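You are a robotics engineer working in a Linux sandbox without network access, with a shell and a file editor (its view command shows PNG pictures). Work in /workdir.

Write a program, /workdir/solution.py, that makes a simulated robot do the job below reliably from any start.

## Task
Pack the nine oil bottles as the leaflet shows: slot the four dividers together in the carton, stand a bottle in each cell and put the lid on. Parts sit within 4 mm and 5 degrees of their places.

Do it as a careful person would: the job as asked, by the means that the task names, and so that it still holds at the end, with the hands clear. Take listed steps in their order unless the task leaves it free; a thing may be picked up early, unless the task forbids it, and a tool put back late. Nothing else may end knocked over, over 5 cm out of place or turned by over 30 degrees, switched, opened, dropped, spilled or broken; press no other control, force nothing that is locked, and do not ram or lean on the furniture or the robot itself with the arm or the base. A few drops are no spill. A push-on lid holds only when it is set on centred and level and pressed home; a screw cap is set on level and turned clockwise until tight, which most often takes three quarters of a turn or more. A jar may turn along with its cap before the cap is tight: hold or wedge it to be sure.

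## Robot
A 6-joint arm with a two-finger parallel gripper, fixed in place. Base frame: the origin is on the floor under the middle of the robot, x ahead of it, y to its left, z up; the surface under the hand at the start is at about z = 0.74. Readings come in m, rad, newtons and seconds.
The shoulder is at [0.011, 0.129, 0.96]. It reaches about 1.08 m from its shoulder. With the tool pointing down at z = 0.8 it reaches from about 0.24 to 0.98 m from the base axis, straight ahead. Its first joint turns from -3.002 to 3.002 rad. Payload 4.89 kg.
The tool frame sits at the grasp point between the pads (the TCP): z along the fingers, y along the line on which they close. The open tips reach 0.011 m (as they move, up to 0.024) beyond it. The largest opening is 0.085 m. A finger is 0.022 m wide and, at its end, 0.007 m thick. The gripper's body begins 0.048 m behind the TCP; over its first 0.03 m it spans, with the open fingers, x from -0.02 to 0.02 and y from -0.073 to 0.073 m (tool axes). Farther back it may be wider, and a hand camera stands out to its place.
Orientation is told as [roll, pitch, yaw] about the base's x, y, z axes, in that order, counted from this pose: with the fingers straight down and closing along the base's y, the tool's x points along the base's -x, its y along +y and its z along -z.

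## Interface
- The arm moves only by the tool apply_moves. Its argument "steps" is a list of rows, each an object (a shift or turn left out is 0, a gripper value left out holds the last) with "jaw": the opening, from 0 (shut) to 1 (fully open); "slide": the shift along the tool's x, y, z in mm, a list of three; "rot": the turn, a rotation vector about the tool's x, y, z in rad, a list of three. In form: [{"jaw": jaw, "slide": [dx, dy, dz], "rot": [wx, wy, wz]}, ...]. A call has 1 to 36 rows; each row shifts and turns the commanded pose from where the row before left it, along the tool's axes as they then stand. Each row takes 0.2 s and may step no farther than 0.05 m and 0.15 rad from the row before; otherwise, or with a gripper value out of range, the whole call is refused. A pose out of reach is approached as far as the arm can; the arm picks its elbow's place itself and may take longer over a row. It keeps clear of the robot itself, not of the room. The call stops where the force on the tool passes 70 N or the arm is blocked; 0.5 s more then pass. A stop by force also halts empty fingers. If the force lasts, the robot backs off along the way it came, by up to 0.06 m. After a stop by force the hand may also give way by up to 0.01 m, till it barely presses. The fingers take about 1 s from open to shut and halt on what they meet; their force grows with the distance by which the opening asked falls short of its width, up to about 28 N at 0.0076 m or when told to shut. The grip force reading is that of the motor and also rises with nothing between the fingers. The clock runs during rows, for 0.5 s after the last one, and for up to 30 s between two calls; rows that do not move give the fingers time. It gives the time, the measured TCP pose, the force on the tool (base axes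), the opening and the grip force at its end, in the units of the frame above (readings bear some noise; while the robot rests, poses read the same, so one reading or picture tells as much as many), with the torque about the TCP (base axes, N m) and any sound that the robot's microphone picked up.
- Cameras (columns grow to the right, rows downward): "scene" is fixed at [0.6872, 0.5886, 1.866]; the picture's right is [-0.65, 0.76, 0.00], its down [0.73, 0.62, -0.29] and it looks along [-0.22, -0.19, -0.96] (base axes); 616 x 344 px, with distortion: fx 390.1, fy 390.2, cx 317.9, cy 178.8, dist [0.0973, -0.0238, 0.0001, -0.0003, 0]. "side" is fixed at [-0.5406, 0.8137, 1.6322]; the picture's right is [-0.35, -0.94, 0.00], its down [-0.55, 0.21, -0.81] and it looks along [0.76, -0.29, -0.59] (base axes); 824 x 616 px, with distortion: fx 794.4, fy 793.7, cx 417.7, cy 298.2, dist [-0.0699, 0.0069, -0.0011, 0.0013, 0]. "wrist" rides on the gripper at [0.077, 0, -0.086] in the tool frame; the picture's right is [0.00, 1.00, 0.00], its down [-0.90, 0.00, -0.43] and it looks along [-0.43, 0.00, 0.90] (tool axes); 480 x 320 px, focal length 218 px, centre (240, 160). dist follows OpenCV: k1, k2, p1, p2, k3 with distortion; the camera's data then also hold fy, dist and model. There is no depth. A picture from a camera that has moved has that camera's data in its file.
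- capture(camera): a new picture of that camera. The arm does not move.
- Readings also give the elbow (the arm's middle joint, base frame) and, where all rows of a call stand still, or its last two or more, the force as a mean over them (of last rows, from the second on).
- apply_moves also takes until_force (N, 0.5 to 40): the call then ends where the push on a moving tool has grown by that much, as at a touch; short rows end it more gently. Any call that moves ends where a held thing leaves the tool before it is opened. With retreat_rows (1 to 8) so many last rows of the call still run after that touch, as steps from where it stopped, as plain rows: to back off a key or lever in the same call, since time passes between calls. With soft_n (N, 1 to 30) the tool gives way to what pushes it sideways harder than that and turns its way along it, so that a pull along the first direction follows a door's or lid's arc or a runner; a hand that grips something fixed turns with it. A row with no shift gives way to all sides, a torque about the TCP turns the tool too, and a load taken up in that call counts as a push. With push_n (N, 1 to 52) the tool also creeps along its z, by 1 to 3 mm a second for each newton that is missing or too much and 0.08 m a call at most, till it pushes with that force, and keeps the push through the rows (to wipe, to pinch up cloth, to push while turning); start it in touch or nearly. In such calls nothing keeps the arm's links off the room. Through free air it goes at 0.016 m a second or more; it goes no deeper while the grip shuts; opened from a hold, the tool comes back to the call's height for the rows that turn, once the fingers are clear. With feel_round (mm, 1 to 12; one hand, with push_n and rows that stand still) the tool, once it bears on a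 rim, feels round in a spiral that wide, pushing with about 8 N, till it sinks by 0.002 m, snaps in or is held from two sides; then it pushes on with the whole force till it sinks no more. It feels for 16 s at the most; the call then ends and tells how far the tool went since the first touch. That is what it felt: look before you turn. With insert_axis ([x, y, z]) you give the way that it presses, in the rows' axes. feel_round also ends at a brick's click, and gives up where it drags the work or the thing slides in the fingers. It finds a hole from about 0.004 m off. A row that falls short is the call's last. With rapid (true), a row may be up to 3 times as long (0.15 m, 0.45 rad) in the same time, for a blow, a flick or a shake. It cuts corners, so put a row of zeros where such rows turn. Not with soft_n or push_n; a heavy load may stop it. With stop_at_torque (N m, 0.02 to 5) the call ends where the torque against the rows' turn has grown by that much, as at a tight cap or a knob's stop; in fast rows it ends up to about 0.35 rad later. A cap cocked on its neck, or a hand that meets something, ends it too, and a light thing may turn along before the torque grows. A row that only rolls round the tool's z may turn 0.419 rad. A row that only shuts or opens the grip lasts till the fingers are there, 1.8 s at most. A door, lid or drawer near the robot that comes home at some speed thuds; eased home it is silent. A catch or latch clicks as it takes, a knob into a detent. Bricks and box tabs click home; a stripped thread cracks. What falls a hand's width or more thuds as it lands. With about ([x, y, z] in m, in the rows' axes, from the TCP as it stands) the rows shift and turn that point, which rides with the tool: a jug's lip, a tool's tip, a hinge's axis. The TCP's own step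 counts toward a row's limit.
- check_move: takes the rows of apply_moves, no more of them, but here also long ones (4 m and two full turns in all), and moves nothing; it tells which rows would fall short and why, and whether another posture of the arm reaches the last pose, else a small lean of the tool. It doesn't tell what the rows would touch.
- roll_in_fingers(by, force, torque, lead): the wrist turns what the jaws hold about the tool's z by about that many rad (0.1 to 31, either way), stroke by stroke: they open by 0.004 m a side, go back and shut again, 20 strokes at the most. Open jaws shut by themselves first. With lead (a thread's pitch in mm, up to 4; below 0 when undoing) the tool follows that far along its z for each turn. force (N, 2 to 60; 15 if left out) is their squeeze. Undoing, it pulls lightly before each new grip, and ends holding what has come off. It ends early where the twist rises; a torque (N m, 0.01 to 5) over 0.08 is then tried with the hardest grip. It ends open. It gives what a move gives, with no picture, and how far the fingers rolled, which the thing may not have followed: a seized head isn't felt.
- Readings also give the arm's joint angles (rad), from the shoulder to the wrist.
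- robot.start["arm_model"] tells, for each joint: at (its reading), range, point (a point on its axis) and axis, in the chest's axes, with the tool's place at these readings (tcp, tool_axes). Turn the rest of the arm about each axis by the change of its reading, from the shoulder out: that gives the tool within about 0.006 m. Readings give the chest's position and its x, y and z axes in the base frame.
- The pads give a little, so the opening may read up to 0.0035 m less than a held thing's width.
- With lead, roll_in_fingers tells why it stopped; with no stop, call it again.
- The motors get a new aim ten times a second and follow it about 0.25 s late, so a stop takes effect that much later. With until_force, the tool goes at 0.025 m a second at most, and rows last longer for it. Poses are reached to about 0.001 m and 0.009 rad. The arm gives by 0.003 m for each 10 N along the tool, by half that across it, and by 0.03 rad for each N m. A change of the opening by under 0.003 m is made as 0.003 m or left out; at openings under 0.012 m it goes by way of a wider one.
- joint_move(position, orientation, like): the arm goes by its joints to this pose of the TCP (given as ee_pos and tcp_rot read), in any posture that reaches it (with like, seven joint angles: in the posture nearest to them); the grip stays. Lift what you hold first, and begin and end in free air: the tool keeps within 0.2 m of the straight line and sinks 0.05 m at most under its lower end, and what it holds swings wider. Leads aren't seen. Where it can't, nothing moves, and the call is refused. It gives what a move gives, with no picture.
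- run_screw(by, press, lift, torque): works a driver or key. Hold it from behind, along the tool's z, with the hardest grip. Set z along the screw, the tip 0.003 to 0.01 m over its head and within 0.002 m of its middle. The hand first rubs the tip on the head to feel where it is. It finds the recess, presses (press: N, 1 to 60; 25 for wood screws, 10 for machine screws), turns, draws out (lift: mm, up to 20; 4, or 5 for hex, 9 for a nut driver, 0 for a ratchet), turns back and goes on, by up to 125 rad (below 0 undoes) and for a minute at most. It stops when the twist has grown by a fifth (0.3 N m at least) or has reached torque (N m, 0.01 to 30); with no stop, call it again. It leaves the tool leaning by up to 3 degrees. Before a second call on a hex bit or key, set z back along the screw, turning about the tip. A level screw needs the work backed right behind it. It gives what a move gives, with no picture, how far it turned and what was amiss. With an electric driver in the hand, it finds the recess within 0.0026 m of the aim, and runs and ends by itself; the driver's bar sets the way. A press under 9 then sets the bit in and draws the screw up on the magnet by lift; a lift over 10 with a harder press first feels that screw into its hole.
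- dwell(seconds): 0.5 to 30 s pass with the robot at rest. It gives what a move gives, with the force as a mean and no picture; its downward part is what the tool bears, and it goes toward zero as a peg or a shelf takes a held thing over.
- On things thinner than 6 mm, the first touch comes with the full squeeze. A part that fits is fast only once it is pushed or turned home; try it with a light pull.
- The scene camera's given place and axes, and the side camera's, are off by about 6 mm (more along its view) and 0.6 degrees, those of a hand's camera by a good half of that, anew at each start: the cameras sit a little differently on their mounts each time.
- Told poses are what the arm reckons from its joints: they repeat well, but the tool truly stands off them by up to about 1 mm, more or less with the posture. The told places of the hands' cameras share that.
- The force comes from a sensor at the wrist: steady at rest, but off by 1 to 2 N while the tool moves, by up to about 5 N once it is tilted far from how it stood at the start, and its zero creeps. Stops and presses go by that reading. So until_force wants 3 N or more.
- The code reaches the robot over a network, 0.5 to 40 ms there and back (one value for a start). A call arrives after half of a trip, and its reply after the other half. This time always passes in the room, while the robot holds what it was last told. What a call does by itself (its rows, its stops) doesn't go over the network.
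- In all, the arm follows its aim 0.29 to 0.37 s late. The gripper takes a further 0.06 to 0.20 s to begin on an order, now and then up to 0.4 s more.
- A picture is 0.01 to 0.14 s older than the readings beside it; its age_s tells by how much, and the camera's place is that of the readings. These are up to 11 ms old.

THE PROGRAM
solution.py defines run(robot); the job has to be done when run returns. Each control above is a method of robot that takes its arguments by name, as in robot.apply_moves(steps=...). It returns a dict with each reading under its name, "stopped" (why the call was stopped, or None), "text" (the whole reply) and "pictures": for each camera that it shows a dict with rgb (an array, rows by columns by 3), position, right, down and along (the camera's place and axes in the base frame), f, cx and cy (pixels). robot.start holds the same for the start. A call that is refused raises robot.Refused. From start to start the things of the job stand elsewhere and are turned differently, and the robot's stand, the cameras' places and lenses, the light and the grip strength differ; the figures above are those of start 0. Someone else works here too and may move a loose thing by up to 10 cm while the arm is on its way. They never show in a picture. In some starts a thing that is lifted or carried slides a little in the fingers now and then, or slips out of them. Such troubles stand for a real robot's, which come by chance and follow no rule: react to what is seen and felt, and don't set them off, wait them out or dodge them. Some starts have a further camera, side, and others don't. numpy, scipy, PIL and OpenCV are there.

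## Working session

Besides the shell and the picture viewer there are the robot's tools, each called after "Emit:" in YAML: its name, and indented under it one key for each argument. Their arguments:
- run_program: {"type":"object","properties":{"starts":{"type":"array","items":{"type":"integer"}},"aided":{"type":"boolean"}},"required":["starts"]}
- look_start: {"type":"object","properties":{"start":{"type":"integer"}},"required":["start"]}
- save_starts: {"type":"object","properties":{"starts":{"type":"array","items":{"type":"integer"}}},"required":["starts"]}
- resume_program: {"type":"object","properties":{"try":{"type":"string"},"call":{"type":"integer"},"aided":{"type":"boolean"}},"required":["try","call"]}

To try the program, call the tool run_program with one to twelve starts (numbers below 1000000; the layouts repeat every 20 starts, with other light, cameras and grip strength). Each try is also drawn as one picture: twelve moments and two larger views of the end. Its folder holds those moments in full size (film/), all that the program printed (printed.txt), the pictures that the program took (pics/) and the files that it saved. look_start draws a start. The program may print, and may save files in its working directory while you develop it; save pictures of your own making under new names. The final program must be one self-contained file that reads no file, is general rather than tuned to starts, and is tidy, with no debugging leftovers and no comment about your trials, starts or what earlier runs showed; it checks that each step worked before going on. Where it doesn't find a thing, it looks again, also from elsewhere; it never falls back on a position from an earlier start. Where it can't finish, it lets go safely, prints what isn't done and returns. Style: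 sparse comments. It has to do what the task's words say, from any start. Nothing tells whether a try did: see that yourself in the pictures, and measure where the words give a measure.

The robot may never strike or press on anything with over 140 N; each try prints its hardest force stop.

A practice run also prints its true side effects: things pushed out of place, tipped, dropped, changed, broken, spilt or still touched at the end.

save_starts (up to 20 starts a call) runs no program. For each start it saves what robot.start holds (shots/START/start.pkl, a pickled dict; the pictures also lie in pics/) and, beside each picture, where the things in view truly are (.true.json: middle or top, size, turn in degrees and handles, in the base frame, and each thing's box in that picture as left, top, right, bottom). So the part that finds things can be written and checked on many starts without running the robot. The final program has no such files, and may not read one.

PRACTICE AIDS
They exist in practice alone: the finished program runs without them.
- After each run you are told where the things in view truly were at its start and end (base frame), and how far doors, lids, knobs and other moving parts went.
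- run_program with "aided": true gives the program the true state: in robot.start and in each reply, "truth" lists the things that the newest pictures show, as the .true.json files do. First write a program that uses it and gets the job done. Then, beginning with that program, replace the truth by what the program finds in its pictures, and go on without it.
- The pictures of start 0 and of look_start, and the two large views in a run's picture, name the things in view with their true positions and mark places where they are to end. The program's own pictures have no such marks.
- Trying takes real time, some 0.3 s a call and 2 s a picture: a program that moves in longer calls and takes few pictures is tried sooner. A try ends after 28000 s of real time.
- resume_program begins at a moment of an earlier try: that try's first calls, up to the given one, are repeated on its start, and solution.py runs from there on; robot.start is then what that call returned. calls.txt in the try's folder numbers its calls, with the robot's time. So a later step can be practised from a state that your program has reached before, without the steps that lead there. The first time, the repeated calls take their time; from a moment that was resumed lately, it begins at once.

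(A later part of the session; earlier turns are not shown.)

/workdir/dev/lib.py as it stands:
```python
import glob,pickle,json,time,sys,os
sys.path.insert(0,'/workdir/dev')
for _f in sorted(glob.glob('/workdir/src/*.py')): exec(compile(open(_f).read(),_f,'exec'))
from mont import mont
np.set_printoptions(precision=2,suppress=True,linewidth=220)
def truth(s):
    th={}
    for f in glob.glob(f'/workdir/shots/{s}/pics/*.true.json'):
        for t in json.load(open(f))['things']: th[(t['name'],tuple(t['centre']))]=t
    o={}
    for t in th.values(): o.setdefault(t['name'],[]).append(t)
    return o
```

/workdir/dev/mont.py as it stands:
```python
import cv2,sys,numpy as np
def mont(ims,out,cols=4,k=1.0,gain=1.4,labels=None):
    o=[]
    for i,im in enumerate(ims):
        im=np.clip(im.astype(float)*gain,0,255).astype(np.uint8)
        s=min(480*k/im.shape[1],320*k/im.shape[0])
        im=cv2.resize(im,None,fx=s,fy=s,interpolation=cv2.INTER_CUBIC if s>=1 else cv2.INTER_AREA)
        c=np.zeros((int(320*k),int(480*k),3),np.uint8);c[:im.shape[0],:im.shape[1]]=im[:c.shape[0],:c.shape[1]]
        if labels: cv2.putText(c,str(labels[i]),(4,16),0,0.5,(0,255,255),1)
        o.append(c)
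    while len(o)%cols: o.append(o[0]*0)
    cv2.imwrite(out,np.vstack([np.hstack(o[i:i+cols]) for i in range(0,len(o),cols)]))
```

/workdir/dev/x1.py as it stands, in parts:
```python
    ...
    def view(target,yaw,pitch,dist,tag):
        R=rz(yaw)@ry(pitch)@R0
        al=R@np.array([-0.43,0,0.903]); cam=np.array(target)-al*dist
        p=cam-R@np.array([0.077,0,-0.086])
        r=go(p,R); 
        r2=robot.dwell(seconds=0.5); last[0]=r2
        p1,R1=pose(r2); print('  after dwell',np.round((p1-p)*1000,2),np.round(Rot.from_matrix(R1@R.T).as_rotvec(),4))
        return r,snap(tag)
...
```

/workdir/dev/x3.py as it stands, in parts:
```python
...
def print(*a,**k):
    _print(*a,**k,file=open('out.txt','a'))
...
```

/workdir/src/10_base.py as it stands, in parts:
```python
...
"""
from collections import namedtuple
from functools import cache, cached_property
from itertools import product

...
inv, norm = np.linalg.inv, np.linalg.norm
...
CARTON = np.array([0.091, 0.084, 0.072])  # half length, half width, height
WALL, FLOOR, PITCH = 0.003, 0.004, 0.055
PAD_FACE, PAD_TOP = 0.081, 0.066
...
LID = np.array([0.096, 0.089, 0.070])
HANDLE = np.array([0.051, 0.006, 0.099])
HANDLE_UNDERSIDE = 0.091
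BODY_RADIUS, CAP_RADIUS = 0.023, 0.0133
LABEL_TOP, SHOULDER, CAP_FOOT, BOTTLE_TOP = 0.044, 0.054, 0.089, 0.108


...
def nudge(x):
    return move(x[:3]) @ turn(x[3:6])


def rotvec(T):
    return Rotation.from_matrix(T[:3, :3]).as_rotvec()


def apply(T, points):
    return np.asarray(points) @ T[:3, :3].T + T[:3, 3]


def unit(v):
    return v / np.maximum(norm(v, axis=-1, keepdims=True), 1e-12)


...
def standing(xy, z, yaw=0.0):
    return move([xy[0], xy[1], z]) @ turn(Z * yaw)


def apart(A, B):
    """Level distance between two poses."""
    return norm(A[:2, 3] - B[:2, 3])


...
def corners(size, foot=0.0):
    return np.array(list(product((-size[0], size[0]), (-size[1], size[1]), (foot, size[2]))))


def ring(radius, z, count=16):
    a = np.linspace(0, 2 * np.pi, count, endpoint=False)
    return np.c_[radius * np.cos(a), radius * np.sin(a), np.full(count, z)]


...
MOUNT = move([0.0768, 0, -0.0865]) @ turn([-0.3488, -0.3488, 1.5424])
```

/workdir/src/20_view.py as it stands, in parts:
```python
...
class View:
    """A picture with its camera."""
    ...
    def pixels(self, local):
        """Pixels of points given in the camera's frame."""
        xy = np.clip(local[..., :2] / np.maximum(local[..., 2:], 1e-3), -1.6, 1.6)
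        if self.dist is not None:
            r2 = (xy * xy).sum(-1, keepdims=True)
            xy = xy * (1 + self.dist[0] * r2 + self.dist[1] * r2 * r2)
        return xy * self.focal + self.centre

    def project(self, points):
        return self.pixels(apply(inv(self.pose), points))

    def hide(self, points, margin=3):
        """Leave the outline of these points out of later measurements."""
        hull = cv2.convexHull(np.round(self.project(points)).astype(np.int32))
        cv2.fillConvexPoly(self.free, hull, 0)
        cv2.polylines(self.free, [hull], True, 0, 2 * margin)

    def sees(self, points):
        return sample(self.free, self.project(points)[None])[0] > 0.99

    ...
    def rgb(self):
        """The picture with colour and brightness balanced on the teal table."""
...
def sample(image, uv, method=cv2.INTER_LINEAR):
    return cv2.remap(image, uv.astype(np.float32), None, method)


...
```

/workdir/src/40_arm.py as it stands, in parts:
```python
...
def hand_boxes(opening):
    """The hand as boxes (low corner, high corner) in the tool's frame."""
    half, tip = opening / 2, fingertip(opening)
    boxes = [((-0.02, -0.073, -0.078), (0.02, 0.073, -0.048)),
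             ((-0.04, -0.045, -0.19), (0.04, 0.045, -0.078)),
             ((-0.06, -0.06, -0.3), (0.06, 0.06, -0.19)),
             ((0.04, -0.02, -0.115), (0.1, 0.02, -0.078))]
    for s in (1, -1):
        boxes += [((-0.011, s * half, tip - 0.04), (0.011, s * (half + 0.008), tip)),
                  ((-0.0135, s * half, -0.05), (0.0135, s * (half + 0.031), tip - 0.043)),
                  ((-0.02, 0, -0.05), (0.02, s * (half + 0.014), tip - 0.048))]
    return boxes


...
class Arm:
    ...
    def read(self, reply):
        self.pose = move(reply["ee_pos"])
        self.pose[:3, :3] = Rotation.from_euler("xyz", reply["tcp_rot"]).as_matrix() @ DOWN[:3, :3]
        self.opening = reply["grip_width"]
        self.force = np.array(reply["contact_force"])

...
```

View /workdir/v/a.png

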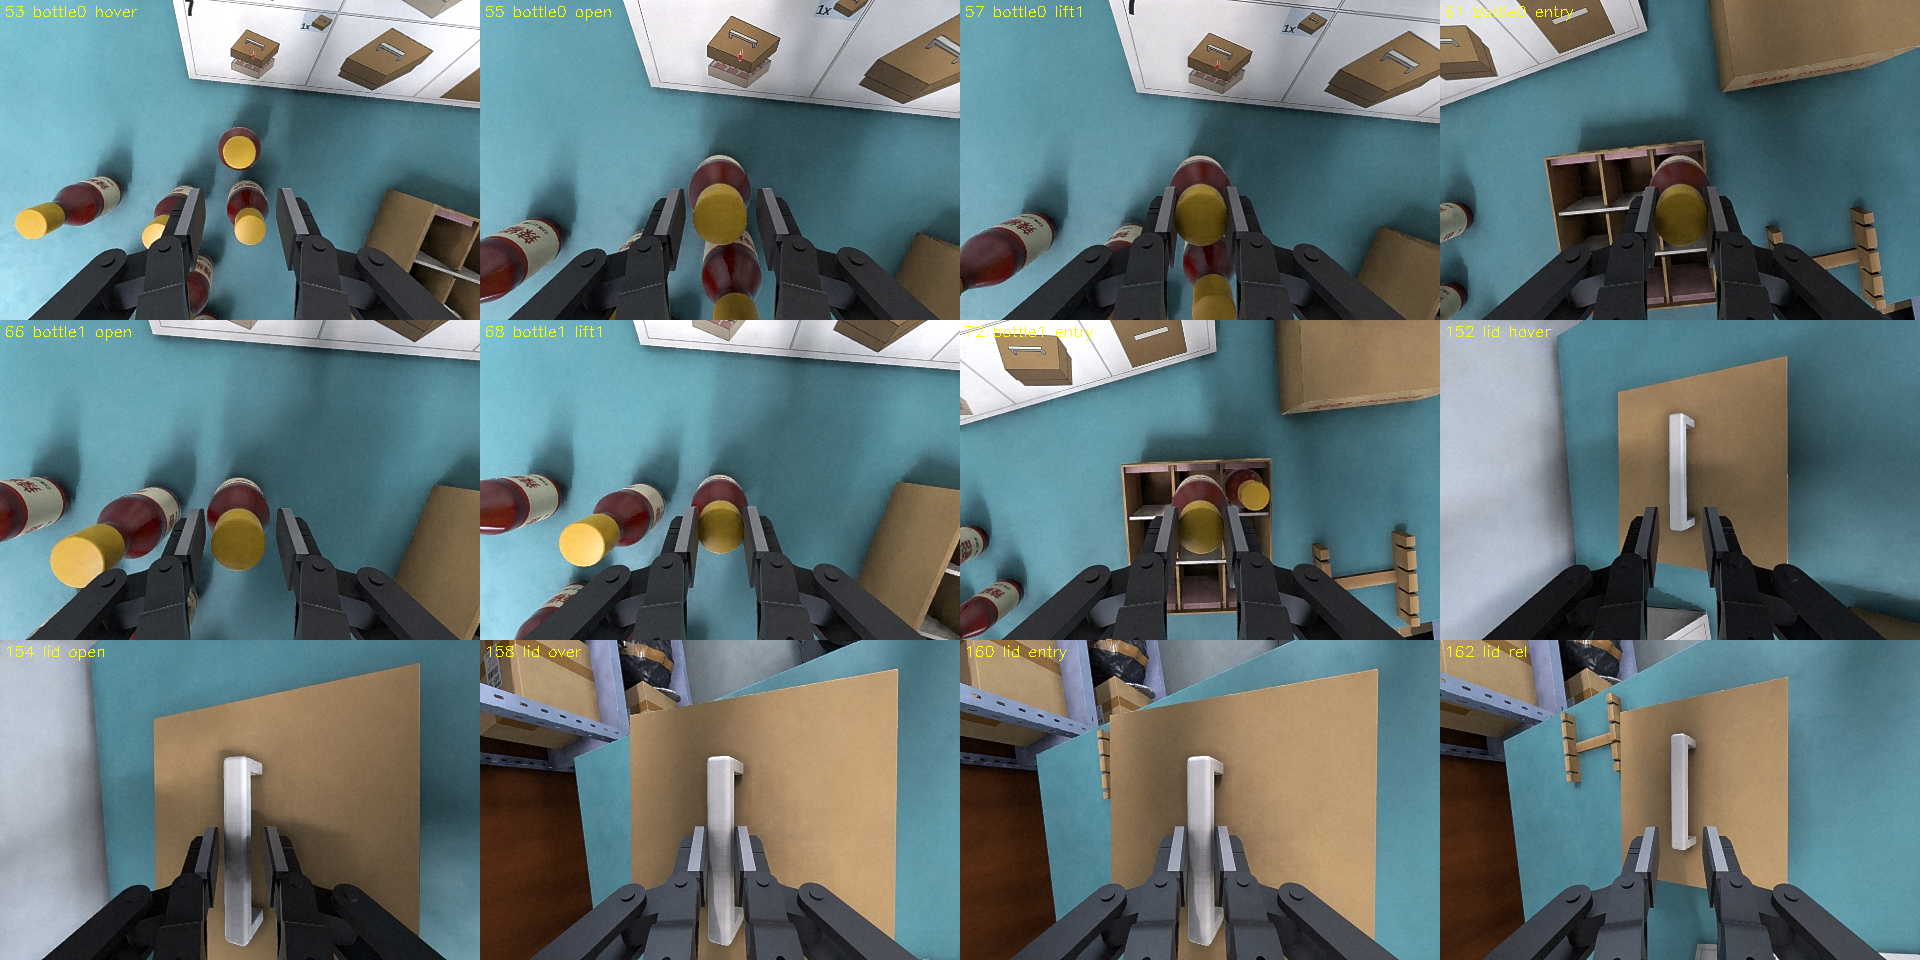

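```bash
cd /workdir; cat > src/30_fit.py <<'E'


# ---------------------------------------------------------------- measuring parts by their edges

# A model gives, for the eye's place in the part's frame, rows of (point, tangent, outward, colour):
# the colour signal falls as one crosses the edge outward.

RED, GREEN, BLUE = np.eye(3)
WARM, YELLOW = RED - GREEN, GREEN - BLUE


def edge(a, b, outward, colour, count):
    s = (np.arange(count)[:, None] + 0.5) / count
    way = np.subtract(b, a)
    return np.c_[a + s * way, np.tile(np.r_[way, outward, colour], (count, 1))]


def side(axis, sign, size, z, colour, count, extent=0.9, facing=1):
    """One side of a level rectangle; axis is the one that it is square to."""
    middle = np.eye(3)[axis] * sign * size[axis] + Z * z
    half = np.eye(3)[1 - axis] * size[1 - axis] * extent
    return edge(middle - half, middle + half, np.eye(3)[axis] * sign * facing, colour, count)


SIDES = list(product((0, 1), (1, -1)))


def carton_edges(eye):
    rows = []
    for axis, sign in SIDES:
        beyond = sign * eye[axis] - CARTON[axis]
        rows.append(side(axis, sign, CARTON, CARTON[2], RED, 28))
        if axis == 1 or beyond < -0.04:
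            rows.append(side(axis, sign, CARTON - WALL, CARTON[2], RED, 24, 0.85, -1))
        if axis == 0:
            rows.append(side(axis, sign, (PAD_FACE, 0.07), PAD_TOP, RED, 14, facing=-1))
        if beyond > 0.025:
            rows.append(side(axis, sign, CARTON, 0, WARM, 12))
    return np.vstack(rows)


def lid_edges(eye):
    rows = []
    for axis, sign in SIDES:
        beyond = sign * eye[axis] - LID[axis]
        rows.append(side(axis, sign, LID, LID[2], RED if beyond > 0.003 else WARM, 28))
        if beyond > 0.02:
            rows.append(side(axis, sign, LID, 0, WARM, 14))
        facing = sign * eye[axis] > HANDLE[axis]
        if axis == 1:
            rows.append(side(axis, sign, HANDLE, HANDLE_UNDERSIDE if facing else HANDLE[2], BLUE, 10, 0.7))
        elif not facing:
            rows.append(side(axis, sign, HANDLE, HANDLE[2], BLUE, 3, 0.5))
    return np.vstack(rows)


def divider_edges(size, eye):
    rows = []
    for sign in (1, -1):
        rows.append(side(0, sign, size, size[2], RED, 4, 0.4))
        for x, half, count in ((-0.056, 0.022, 10), (0, 0.02, 8), (0.056, 0.022, 14)):
            strip = side(1, sign, (half, size[1]), size[2], RED, count, 1)
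            strip[:, 0] += x
            rows.append(strip)
    return np.vstack(rows)


def outline(points, eye, colour, count, behind=None):
    """The outline of a convex body, less what another convex body hides of it."""
    middle = points.mean(0)
    along = unit(middle - eye)
    across = np.linalg.svd(along[None])[2][1:]

    def flat(p):
        return (1000 * ((p - eye) @ across.T) / ((p - eye) @ along)[:, None]).astype(np.float32)

    hull = points[cv2.convexHull(flat(points), returnPoints=False)[:, 0]]
    hull = np.vstack([hull, hull[:1]])
    length = np.r_[0, np.cumsum(norm(np.diff(flat(hull), axis=0), axis=1))]
    at = (np.arange(count) + 0.5) / count * length[-1]
    spots = np.column_stack([np.interp(at, length, c) for c in hull.T])
    tangents = np.diff(hull, axis=0)[np.searchsorted(length, at) - 1]
    rows = np.c_[spots, tangents, spots - middle, np.tile(colour, (count, 1))]
    if behind is None:
        return rows
    cover = cv2.convexHull(flat(behind))
    return rows[[cv2.pointPolygonTest(cover, tuple(map(float, p)), True) < -8 for p in flat(spots)]]


BODY = np.vstack([ring(r, z, 48) for r, z in BODY_PROFILE])
CAP = np.vstack([ring(r, z, 48) for r, z in CAP_PROFILE])


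def bottle_edges(eye):
    return np.vstack([outline(CAP, eye, YELLOW, 40), outline(BODY, eye, WARM, 50, behind=CAP)])


def find_edges(view, model, pose, window):
    """Looks up to so many pixels across each model edge.

    Returns the model points in view, their normals in the picture, the edge pixels
    and which of those are clear edges.
    """
    T = inv(view.pose) @ pose
    rows = model(inv(T)[:3, 3])
    rows = rows[view.sees(apply(pose, rows[:, :3]))]
    point, tangent, outward, colour = np.split(rows, 4, axis=1)
    if not len(rows):
        return point, point[:, :2], point[:, :2], np.zeros(0, bool)
    uv = view.pixels(apply(T, point))
    along = unit(view.pixels(apply(T, point + 1e-4 * unit(tangent))) - uv)
    normal = along[:, ::-1] * (1, -1)
    normal *= np.sign(((view.pixels(apply(T, point + 1e-4 * unit(outward))) - uv) * normal).sum(1))[:, None]

    steps = np.arange(-window - 1, window + 1.01, 0.25)
    across = uv[:, None] + steps[:, None] * normal[:, None]
    profile = sum(sample(view.rgb, across + s * along[:, None], cv2.INTER_CUBIC) for s in (-1, 0, 1)) / 3
    signal = (profile * colour[:, None]).sum(2)
    fall, steps = signal[:, :-6] - signal[:, 6:], steps[3:-3]
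    peak = (fall[:, 1:-1] >= fall[:, :-2]) & (fall[:, 1:-1] > fall[:, 2:])
    merit = peak * np.clip(fall[:, 1:-1], 0, None)**0.5 * (1 - 0.4 * (steps[1:-1] / window)**2)
    i, k = np.arange(len(uv)), merit.argmax(1) + 1
    before, best, after = fall[i, k - 1], fall[i, k], fall[i, k + 1]
    offset = steps[k] + 0.125 * np.clip((before - after) / np.minimum(before - 2 * best + after, -1e-6), -2, 2)
    return point, normal, uv + offset[:, None] * normal, peak[i, k - 1] & (best > 5)


Fit = namedtuple("Fit", "pose support mount")


def fit(views, model, guess, spread, windows=(5, 3, 1.5), mount_spread=None):
    """Fits a part's pose to the edges in some views, and with mount_spread the camera's mount too.

    spread is how far each of the part's six coordinates may be off. The support is the share
    of edge points that agree, for the way of moving the part where that share is least.
    """
    sigma = np.maximum(np.r_[spread, np.zeros(6) if mount_spread is None else mount_spread], 1e-7)
    active = np.flatnonzero(sigma > 1e-7)
    x = np.zeros(12)

    def misses(x, found):
        pose, mount = guess @ nudge(x[:6]), nudge(x[6:])
        return np.concatenate([((v.pixels(apply(inv(v.pose @ mount) @ pose, point)) - uv) * normal).sum(1)
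                               for v, (point, normal, uv, _) in zip(views, found)])

    for window in windows:
        found = [find_edges(v.shifted(nudge(x[6:])), model, guess @ nudge(x[:6]), window) for v in views]
        clear = np.concatenate([f[3] for f in found])
        if clear.sum() < 8:
            return Fit(guess, 0.0, np.eye(4))
        miss = misses(x, found)
        slope = np.column_stack([misses(x + 1e-5 * np.eye(12)[i], found) - miss for i in active]) / 1e-5
        start = x[active]
        for scale in np.geomspace(window, window / 4, 6):
            left = miss + slope @ (x[active] - start)
            weight = clear / (1 + (left / scale)**2)**2 / (0.5 * window)**2
            x[active] -= np.linalg.solve((slope.T * weight) @ slope + np.diag(sigma[active]**-2),
                                         (slope.T * weight) @ left + x[active] / sigma[active]**2)

    agree = clear & (np.abs(misses(x, found)) < 0.8)
    loose = slope[:, (active < 6) & (sigma[active] > 0.002)]
    floor = np.diag(0.02 / sigma[active][(active < 6) & (sigma[active] > 0.002)]**2) * 50
    support = eigh(loose[agree].T @ loose[agree] + 0 * floor, loose.T @ loose + floor, eigvals_only=True)[0]
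    return Fit(guess @ nudge(x[:6]), min(support, agree.mean()), nudge(x[6:]))
E
python - <<'E'
s=open('/workdir/src/10_base.py').read()
s=s.replace("""HANDLE = np.array([0.051, 0.006, 0.099])
HANDLE_UNDERSIDE = 0.091
BODY_RADIUS, CAP_RADIUS = 0.023, 0.0133
LABEL_TOP, SHOULDER, CAP_FOOT, BOTTLE_TOP = 0.044, 0.054, 0.089, 0.108
""","""HANDLE = np.array([0.051, 0.0068, 0.099])
HANDLE_UNDERSIDE = 0.089
BODY_RADIUS, CAP_RADIUS = 0.023, 0.0135
SHOULDER, CAP_FOOT, BOTTLE_TOP = 0.054, 0.089, 0.108
BODY_PROFILE = [(0.021, 0), (0.023, 0.003), (0.023, 0.054), (0.021, 0.062), (0.017, 0.07)]
CAP_PROFILE = [(0.0135, 0.089), (0.0135, 0.107), (0.0128, 0.108)]
""").replace("from collections import namedtuple\n","from collections import namedtuple\nfrom copy import copy\n").replace("cache, cached_property","cache, cached_property, partial")
open('/workdir/src/10_base.py','w').write(s)
s=open('/workdir/src/20_view.py').read()
s=s.replace("""    def hide(self, points, margin=3):
        \"\"\"Leave the outline of these points out of later measurements.\"\"\"
        hull = cv2.convexHull(np.round(self.project(points)).astype(np.int32))
        cv2.fillConvexPoly(self.free, hull, 0)
        cv2.polylines(self.free, [hull], True, 0, 2 * margin)
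""","""    def shifted(self, mount):
        other = copy(self)
        other.pose, other.rgb = self.pose @ mount, self.rgb
        return other

    def without(self, bodies):
        \"\"\"This view less the outlines of some convex bodies, each given as points.\"\"\"
        other = self.shifted(np.eye(4))
        other.free = self.free.copy()
        for points in bodies:
            hull = cv2.convexHull(np.round(self.project(points)).astype(np.int32))
            cv2.fillConvexPoly(other.free, hull, 0)
            cv2.polylines(other.free, [hull], True, 0, 3)
        return other
""")
open('/workdir/src/20_view.py','w').write(s)
E
cat > dev/logs.py <<'E'
from lib import *
def tpose(t): return standing(t['centre'],t['foot_top_z'][0],np.radians(t['yaw']))
def fingers(opening):
    return [np.array(list(product(*zip(a,b)))) for a,b in hand_boxes(round(opening,3))[4:]]
def load(run,mount=None):
    st,L=pickle.load(open(f'/workdir/runs/{run}/log.pkl','rb'))
    class R: start=st
    arm=Arm(R); out=[]
    for i,(t,s,r) in enumerate(L):
        if 'wrist' not in s['pictures']: continue
        v=View(s['pictures']['wrist']); arm.read(r); tool=v.pose@inv(MOUNT); tool[:3,3]=arm.pose[:3,3]
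        v.pose=tool@(MOUNT if mount is None else mount)
        v=v.without([apply(tool,b) for b in fingers(arm.opening)]); v.free[300:]=0
        v.tool=tool; v.tag=t; v.i=i; v.truth=s['truth']; v.opening=arm.opening; out.append(v)
    return out
def named(v,n): return [t for t in v.truth if t['name']==n]
def draw(v,model,pose,k=2,crop=None):
    im=np.clip(v.rgb[...,::-1]*1.2+(1-v.free[...,None])*[0,0,25],0,255).astype(np.uint8); im=cv2.resize(im,None,fx=k,fy=k,interpolation=cv2.INTER_CUBIC)
    p,n,uv,c=find_edges(v,model,pose,1.5); q=v.project(apply(pose,p)); ok=c&(abs(((q-uv)*n).sum(1))<.8)
    for a,o in zip(q,ok): cv2.circle(im,tuple(np.round((a+.5)*k-.5).astype(int)),1,(0,255,0) if o else (0,0,255),-1)
    return im
LEVEL=np.array([.01,.01,.002,0,0,.1])
def calibrate(run):
    vs=load(run); use=[v for v in vs if v.tag.endswith(('divider rel','bottle0 rel','bottle1 rel','bottle2 rel'))]
    m=np.eye(4)
    # carton moves between views: alternate
    for it in range(4):
        vv=[]
        for v in use:
            w=v.shifted(m); f=fit([w],carton_edges,tpose(named(v,'bottle carton')[0]),[.01,.01,.0005,0,0,.1],(8,5,3,1.5))
            w.pose=inv(tpose(named(v,'bottle carton')[0]))@w.pose; vv.append(w)
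        f=fit(vv,carton_edges,np.eye(4),[.0005,.0005,.001,0,0,.003],(8,5,3,2),[.005]*3+[.01]*3); m=m@f.mount
    return MOUNT@m,f
E
cd dev; cat > t3.py <<'E'
from logs import *
ims=[]
for run in sorted(os.listdir('/workdir/runs')):
    if not os.path.exists(f'/workdir/runs/{run}/log.pkl') or run<'009' or run=='009_start3': continue
    t0=time.time(); M,f=calibrate(run); pickle.dump(M,open(f'/workdir/runs/{run}/mount.pkl','wb'))
    d=inv(MOUNT)@M; print(run,d[:3,3]*1000,rotvec(d)*1000,'%.2f'%f.support,f.pose[:3,3]*1000,'%.1fs'%(time.time()-t0))
    vs=load(run,M); o=[]
    for v in vs:
        if v.tag.endswith(('entry','rel')) and 'lid' not in v.tag and named(v,'bottle carton'):
            T=tpose(named(v,'bottle carton')[0])
            w=v.without([apply(tpose(b),P) for b in named(v,'oil bottle') for P in (CAP,BODY[BODY[:,2]>.05] if apart(tpose(b),T)<.1 else BODY)]+[apply(tpose(b),corners(np.array(b['size'])*[.5,.5,1])) for b in v.truth if 'divider' in b['name'] and b['centre'][2]>.8])
            f=fit([w],carton_edges,T,[.01,.01,.0005,0,0,.1]); o.append((f.support,apart(f.pose,T)*1000))
            if run=='010_start6' and v.i in (9,31,61,116,149,151): ims.append(draw(w,carton_edges,f.pose))
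    o=np.array(o); print('   ',o[:,0].round(2),'err max',o[:,1].max().round(1))
mont(ims,'/workdir/v/a.png',3,1.35,1)
E
python t3.py
```

```text
009_start0 [ 2.19 -0.25  3.86] [ 0.96  0.79 -4.46] 0.80 [ 0.4   0.27 -0.29] 1.5s
    [0.72 0.86 0.82 0.81 0.93 0.97 0.95 0.99 0.66 0.96 0.86 0.91 0.53 0.95 0.94 0.98 0.86 0.96 0.97 0.95 0.93 0.99 0.8  0.87 0.88 0.93] err max 2.8
009_start4 [1.29 0.23 1.72] [4.13 2.43 1.69] 0.80 [-0.18  0.31 -0.49] 2.1s
    [0.89 0.66 0.9  0.71 0.96 0.97 0.94 0.95 0.57 0.88 0.36 0.65 0.51 0.85 0.92 0.94 0.87 0.92 0.89 0.84 0.83 0.77 0.82 0.88 0.82 0.86] err max 2.8
010_start12 [-3.63 -0.63  0.58] [ 0.76  2.49 -5.32] 0.63 [-0.18 -1.85 -0.84] 1.3s
    [0.56 0.49 0.69 0.7  0.82 0.82 0.66 0.68 0.83 0.88 0.65 0.76 0.67 0.9  0.95 0.89 0.9  0.86 0.95 0.91 0.91 0.84 0.92 0.82 0.96 0.92] err max 2.4
010_start19 [1.34 0.18 1.26] [-2.63 -3.73  6.62] 0.81 [-0.63 -0.08 -1.79] 1.3s
    [0.87 0.97 0.96 0.83 0.95 0.99 0.79 0.9  0.58 0.84 0.81 0.9  0.48 0.89 0.69 0.9  0.98 0.96 0.93 0.98 0.82 0.83 0.95 0.94 0.95 0.88] err max 2.3
010_start2 [-0.9   1.37 -0.23] [-1.54  0.59 -2.  ] 0.82 [-0.66  0.11 -0.81] 1.5s
    [0.73 0.66 0.79 0.81 0.68 0.81 0.81 0.83 0.74 0.85 0.73 0.84 0.68 0.92 0.85 0.75 0.83 0.8  0.94 0.88 0.85 0.78 0.82 0.83 0.76 0.8 ] err max 2.3
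010_start28 [-2.25 -0.91  2.82] [ 3.04  6.03 -0.22] 0.76 [-0.23 -0.51 -1.18] 1.4s
    [0.89 0.75 0.8  0.8  0.8  0.83 0.85 0.7  0.79 0.85 0.38 0.86 0.49 0.91 0.96 0.9  0.93 0.9  0.92 0.94 0.81 0.9  0.89 0.89 0.89 0.78] err max 3.1
010_start3 [ 0.47 -1.87 -0.52] [ 2.92 -5.17  0.92] 0.82 [-1.17 -0.09 -0.54] 1.3s
    [0.75 0.81 0.84 0.78 0.8  0.75 0.92 0.85 0.85 0.98 0.8  0.91 0.56 0.87 0.95 0.96 0.92 0.92 0.97 0.95 0.93 0.9  0.96 0.97 0.91 0.98] err max 2.6
010_start35 [ 1.42 -0.21  0.05] [ 4.56 -1.52  2.09] 0.77 [ 0.41 -0.11  0.17] 1.2s
    [0.73 0.78 0.78 0.78 0.88 0.82 0.94 0.84 0.75 0.93 0.92 0.84 0.65 0.96 0.92 0.89 0.99 0.87 0.94 0.9  0.93 0.78 0.91 0.85 0.97 0.95] err max 2.7
010_start6 [-1.24 -1.89  3.29] [-4.32  5.6   4.23] 0.78 [-0.41 -0.74  0.12] 1.2s
    [0.67 0.51 0.75 0.78 0.77 0.78 0.65 0.64 0.76 1.   0.5  0.82 0.7  0.89 0.9  0.83 0.88 0.84 0.94 0.94 0.81 0.84 0.82 0.8  0.85 0.91] err max 2.0
```

View /workdir/v/a.png

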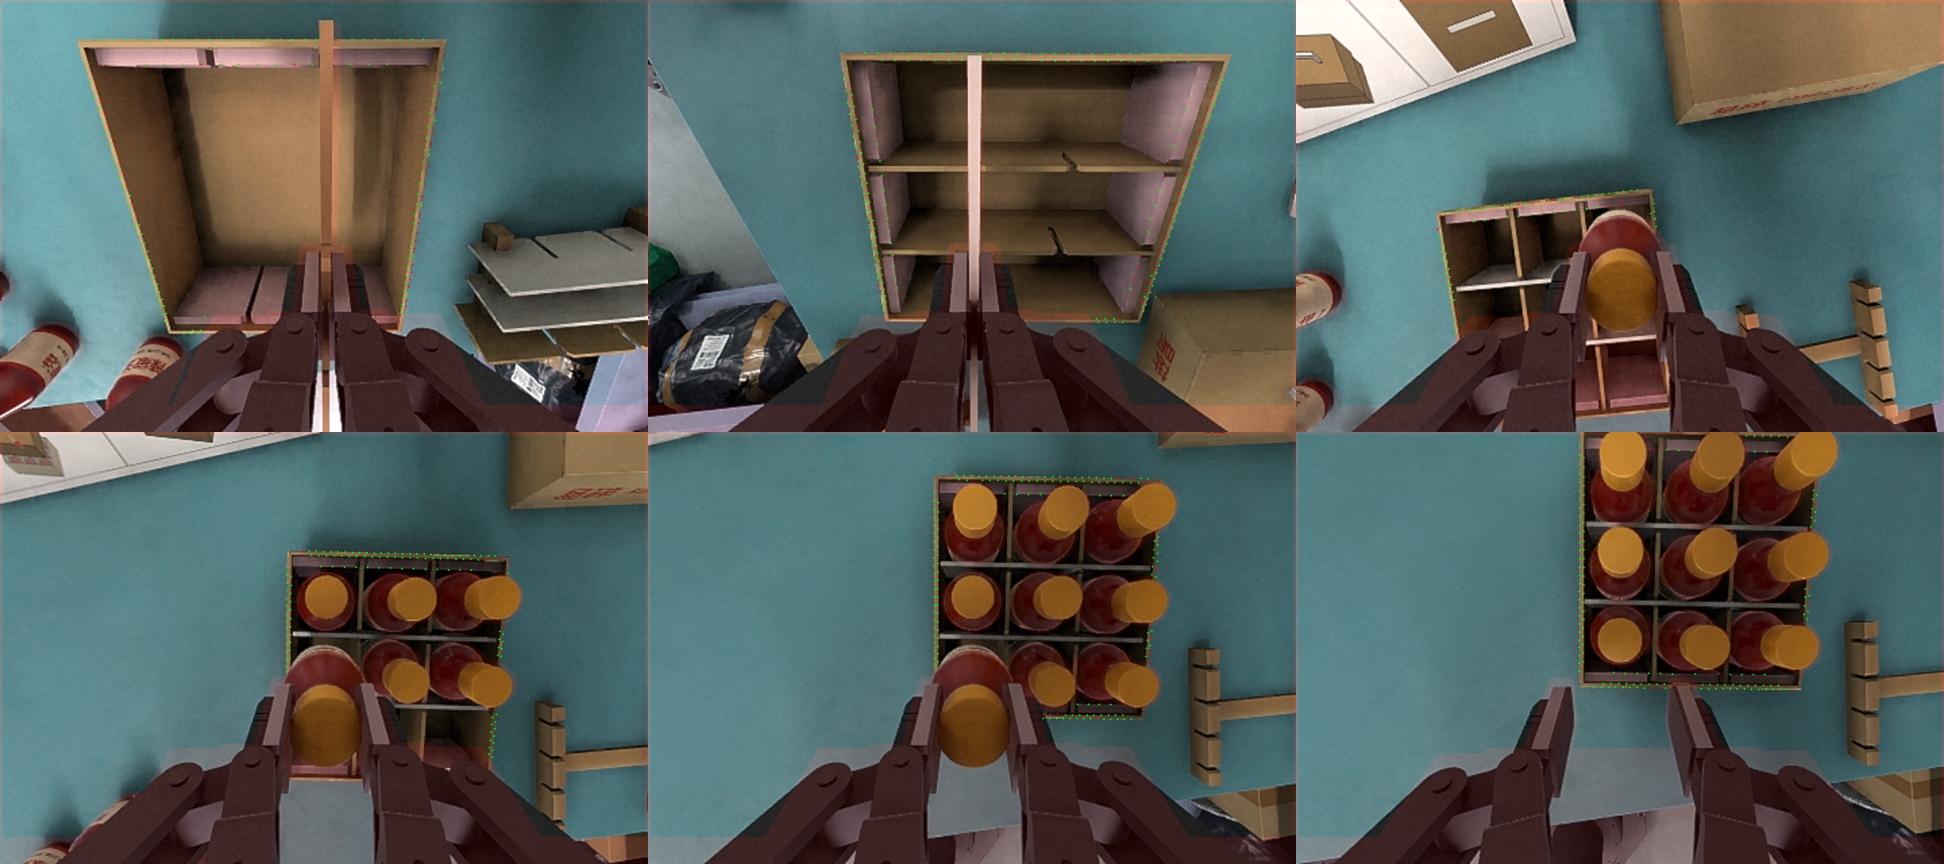

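```bash
cd /workdir; python - <<'E'
s=open('/workdir/src/40_arm.py').read()
s=s.replace("""        boxes += [((-0.011, s * half, tip - 0.04), (0.011, s * (half + 0.008), tip)),
                  ((-0.0135, s * half, -0.05), (0.0135, s * (half + 0.031), tip - 0.043)),
                  ((-0.02, 0, -0.05), (0.02, s * (half + 0.014), tip - 0.048))]""",
"""        boxes += [((-0.011, s * half, tip - 0.04), (0.011, s * (half + 0.008), tip)),
                  ((-0.011, s * half, tip - 0.04), (0.011, s * (half + 0.013), tip - 0.014)),
                  ((-0.0135, s * half, -0.05), (0.0135, s * (half + 0.031), tip - 0.043)),
                  ((-0.02, s * half, -0.05), (0.02, s * (half + 0.014), tip - 0.048))]""")
open('/workdir/src/40_arm.py','w').write(s)
E
cd dev; cat > t4.py <<'E'
from logs import *
outs=[]
for run in ('010_start6','010_start28','010_start35'):
    vs=load(run,pickle.load(open(f'/workdir/runs/{run}/mount.pkl','rb'))); c=[]
    for v in vs:
        for b in named(v,'oil bottle'):
            T=tpose(b)
            if abs(T[2,3]-.74)<.002 and v.sees(apply(T,np.r_[BODY,CAP])).all():
                e=apply(inv(T),v.pose[:3,3]); c.append((np.arctan2(e[2]-.07,norm(e[:2]))+norm(e)*1.0,v,T))
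    c.sort(key=lambda x:x[0])
    for _,v,T in (c[0],c[4]):
        f=fit([v],bottle_edges,T,[.01,.01,.0003,0,0,0]); im=draw(v,bottle_edges,f.pose,5); uv=v.project(apply(f.pose,[0,0,.06]))*5
        outs.append(cv2.getRectSubPix(im,(720,480),tuple(uv))); print(f.support,(f.pose-T)[:3,3]*1000)
mont(outs,'/workdir/v/a.png',3,1.35,1)
E
python t4.py
```

```text
0.8203312061295761 [-0.11 -0.7   0.01]
0.9284135097134468 [-0.41 -0.33 -0.01]
0.7682926829268293 [-0.95  0.01 -0.  ]
0.7434239908606913 [ 0.4   0.38 -0.02]
0.7053896783089519 [-0.61 -1.58  0.07]
0.7358642300088246 [0.5  0.61 0.01]
```

View /workdir/v/a.png

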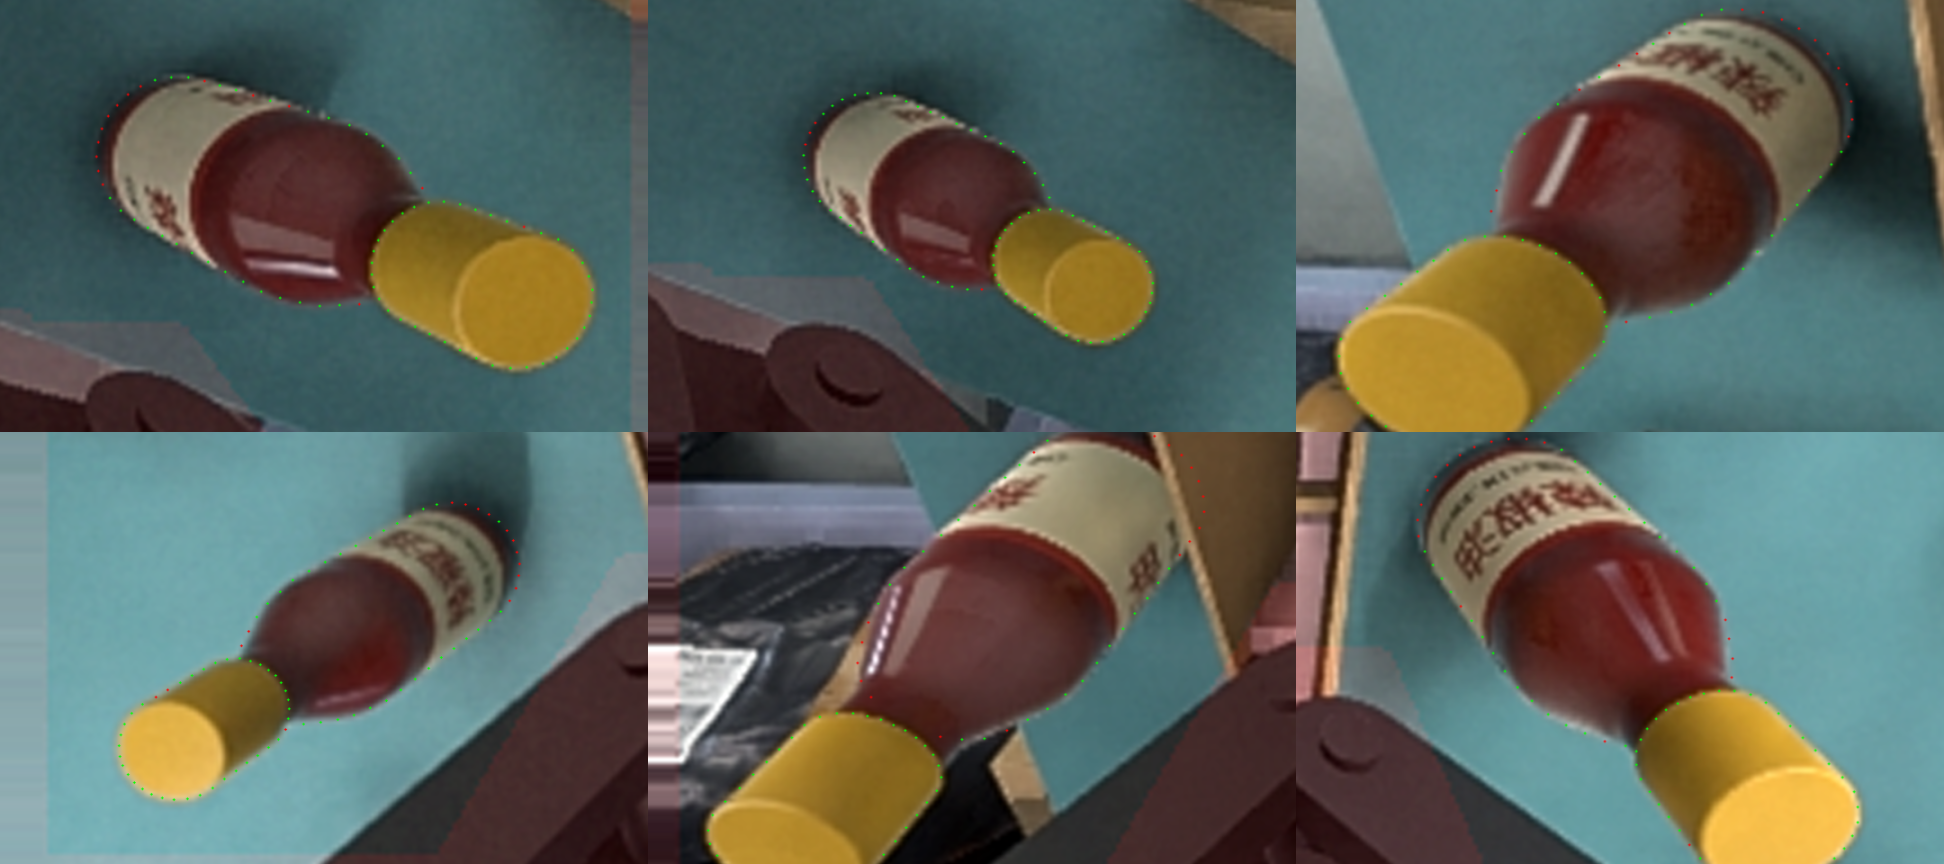

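```bash
cd /workdir; python - <<'E'
s=open('/workdir/src/30_fit.py').read()
s=s.replace("""BODY = np.vstack([ring(r, z, 48) for r, z in BODY_PROFILE])
CAP = np.vstack([ring(r, z, 48) for r, z in CAP_PROFILE])
""","""SHOULDER = np.vstack([ring(r, z, 48) for r, z in SHOULDER_PROFILE])
CAP = np.vstack([ring(r, z, 48) for r, z in CAP_PROFILE])
""").replace("outline(BODY, eye, WARM, 50, behind=CAP)","outline(SHOULDER, eye, WARM - GREEN, 40, behind=CAP)")
open('/workdir/src/30_fit.py','w').write(s)
s=open('/workdir/src/10_base.py').read()
s=s.replace("""SHOULDER, CAP_FOOT, BOTTLE_TOP = 0.054, 0.089, 0.108
BODY_PROFILE = [(0.021, 0), (0.023, 0.003), (0.023, 0.054), (0.021, 0.062), (0.017, 0.07)]
""","""BODY_TOP, CAP_FOOT, BOTTLE_TOP = 0.054, 0.089, 0.108
SHOULDER_PROFILE = [(0.023, 0.046), (0.023, 0.054), (0.021, 0.062), (0.017, 0.07)]
""")
open('/workdir/src/10_base.py','w').write(s)
s=open('/workdir/src/20_view.py').read()
s=s.replace("SHOULDER","BODY_TOP")
open('/workdir/src/20_view.py','w').write(s)
E
cd dev; cat > t5.py <<'E'
from logs import *
import logs, lib
from scipy.optimize import minimize
data=[]
for run in ('010_start6','010_start28','010_start35','010_start2','009_start4','009_start0','010_start3'):
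    vs=load(run,pickle.load(open(f'/workdir/runs/{run}/mount.pkl','rb'))); c=[]
    for v in vs:
        bs=[tpose(b) for b in named(v,'oil bottle')]
        for T in bs:
            if abs(T[2,3]-.74)<.002 and v.sees(apply(T,np.r_[SHOULDER,CAP])).all() and norm(v.pose[:3,3]-T[:3,3])<.27:
                f=fit([v],bottle_edges,T,[.01,.01,.0005,0,0,0])
                if f.support>.5: c.append((v,f.pose,f.support))
    data+=c[::max(1,len(c)//12)]
print(len(data),np.mean([d[2] for d in data]))
def model(p):
    S=np.vstack([ring(r,z,48) for r,z in [(p[0],p[1]),(p[0],p[2]),(p[3],.062),(p[4],.07)]]); C=np.vstack([ring(r,z,48) for r,z in [(p[5],p[6]),(p[5],p[7]-.001),(p[5]-.0007,p[7])]])
    return lambda eye: np.vstack([outline(C, eye, YELLOW, 40), outline(S, eye, WARM - GREEN, 40, behind=C)])
p=np.array([.023,.046,.054,.021,.017,.0135,.089,.108])
def cost(p):
    m=model(p);c=[]
    for v,T,_ in data:
        pt,n,uv,ok=find_edges(v,m,T,2); r=((v.project(apply(T,pt))-uv)*n).sum(1); c.append(np.where(ok,r*r/(r*r+.25),1))
    return np.concatenate(c).mean()
for it in range(3):
    for i in range(8):
        d=np.eye(8)[i]*(.0002 if i in(0,5) else .0005); cs=[cost(p+k*d) for k in (-2,-1,0,1,2)]; p=p+(np.argmin(cs)-2)*d
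    data=[(v,fit([v],model(p),T,[.01,.01,.0005,0,0,0],(2,1.5)).pose,s) for v,T,s in data]; print(p*1000,cost(p))
E
python t5.py
```

```text
72 0.7871256607283891
[ 23.   45.5  54.5  21.   16.   13.5  89.  108. ] 0.3306128322190014
[ 23.   45.   54.5  20.5  15.5  13.5  89.  108. ] 0.3158459824510486
[ 23.   45.   54.5  20.5  15.   13.5  89.  108. ] 0.31068939156218767
```

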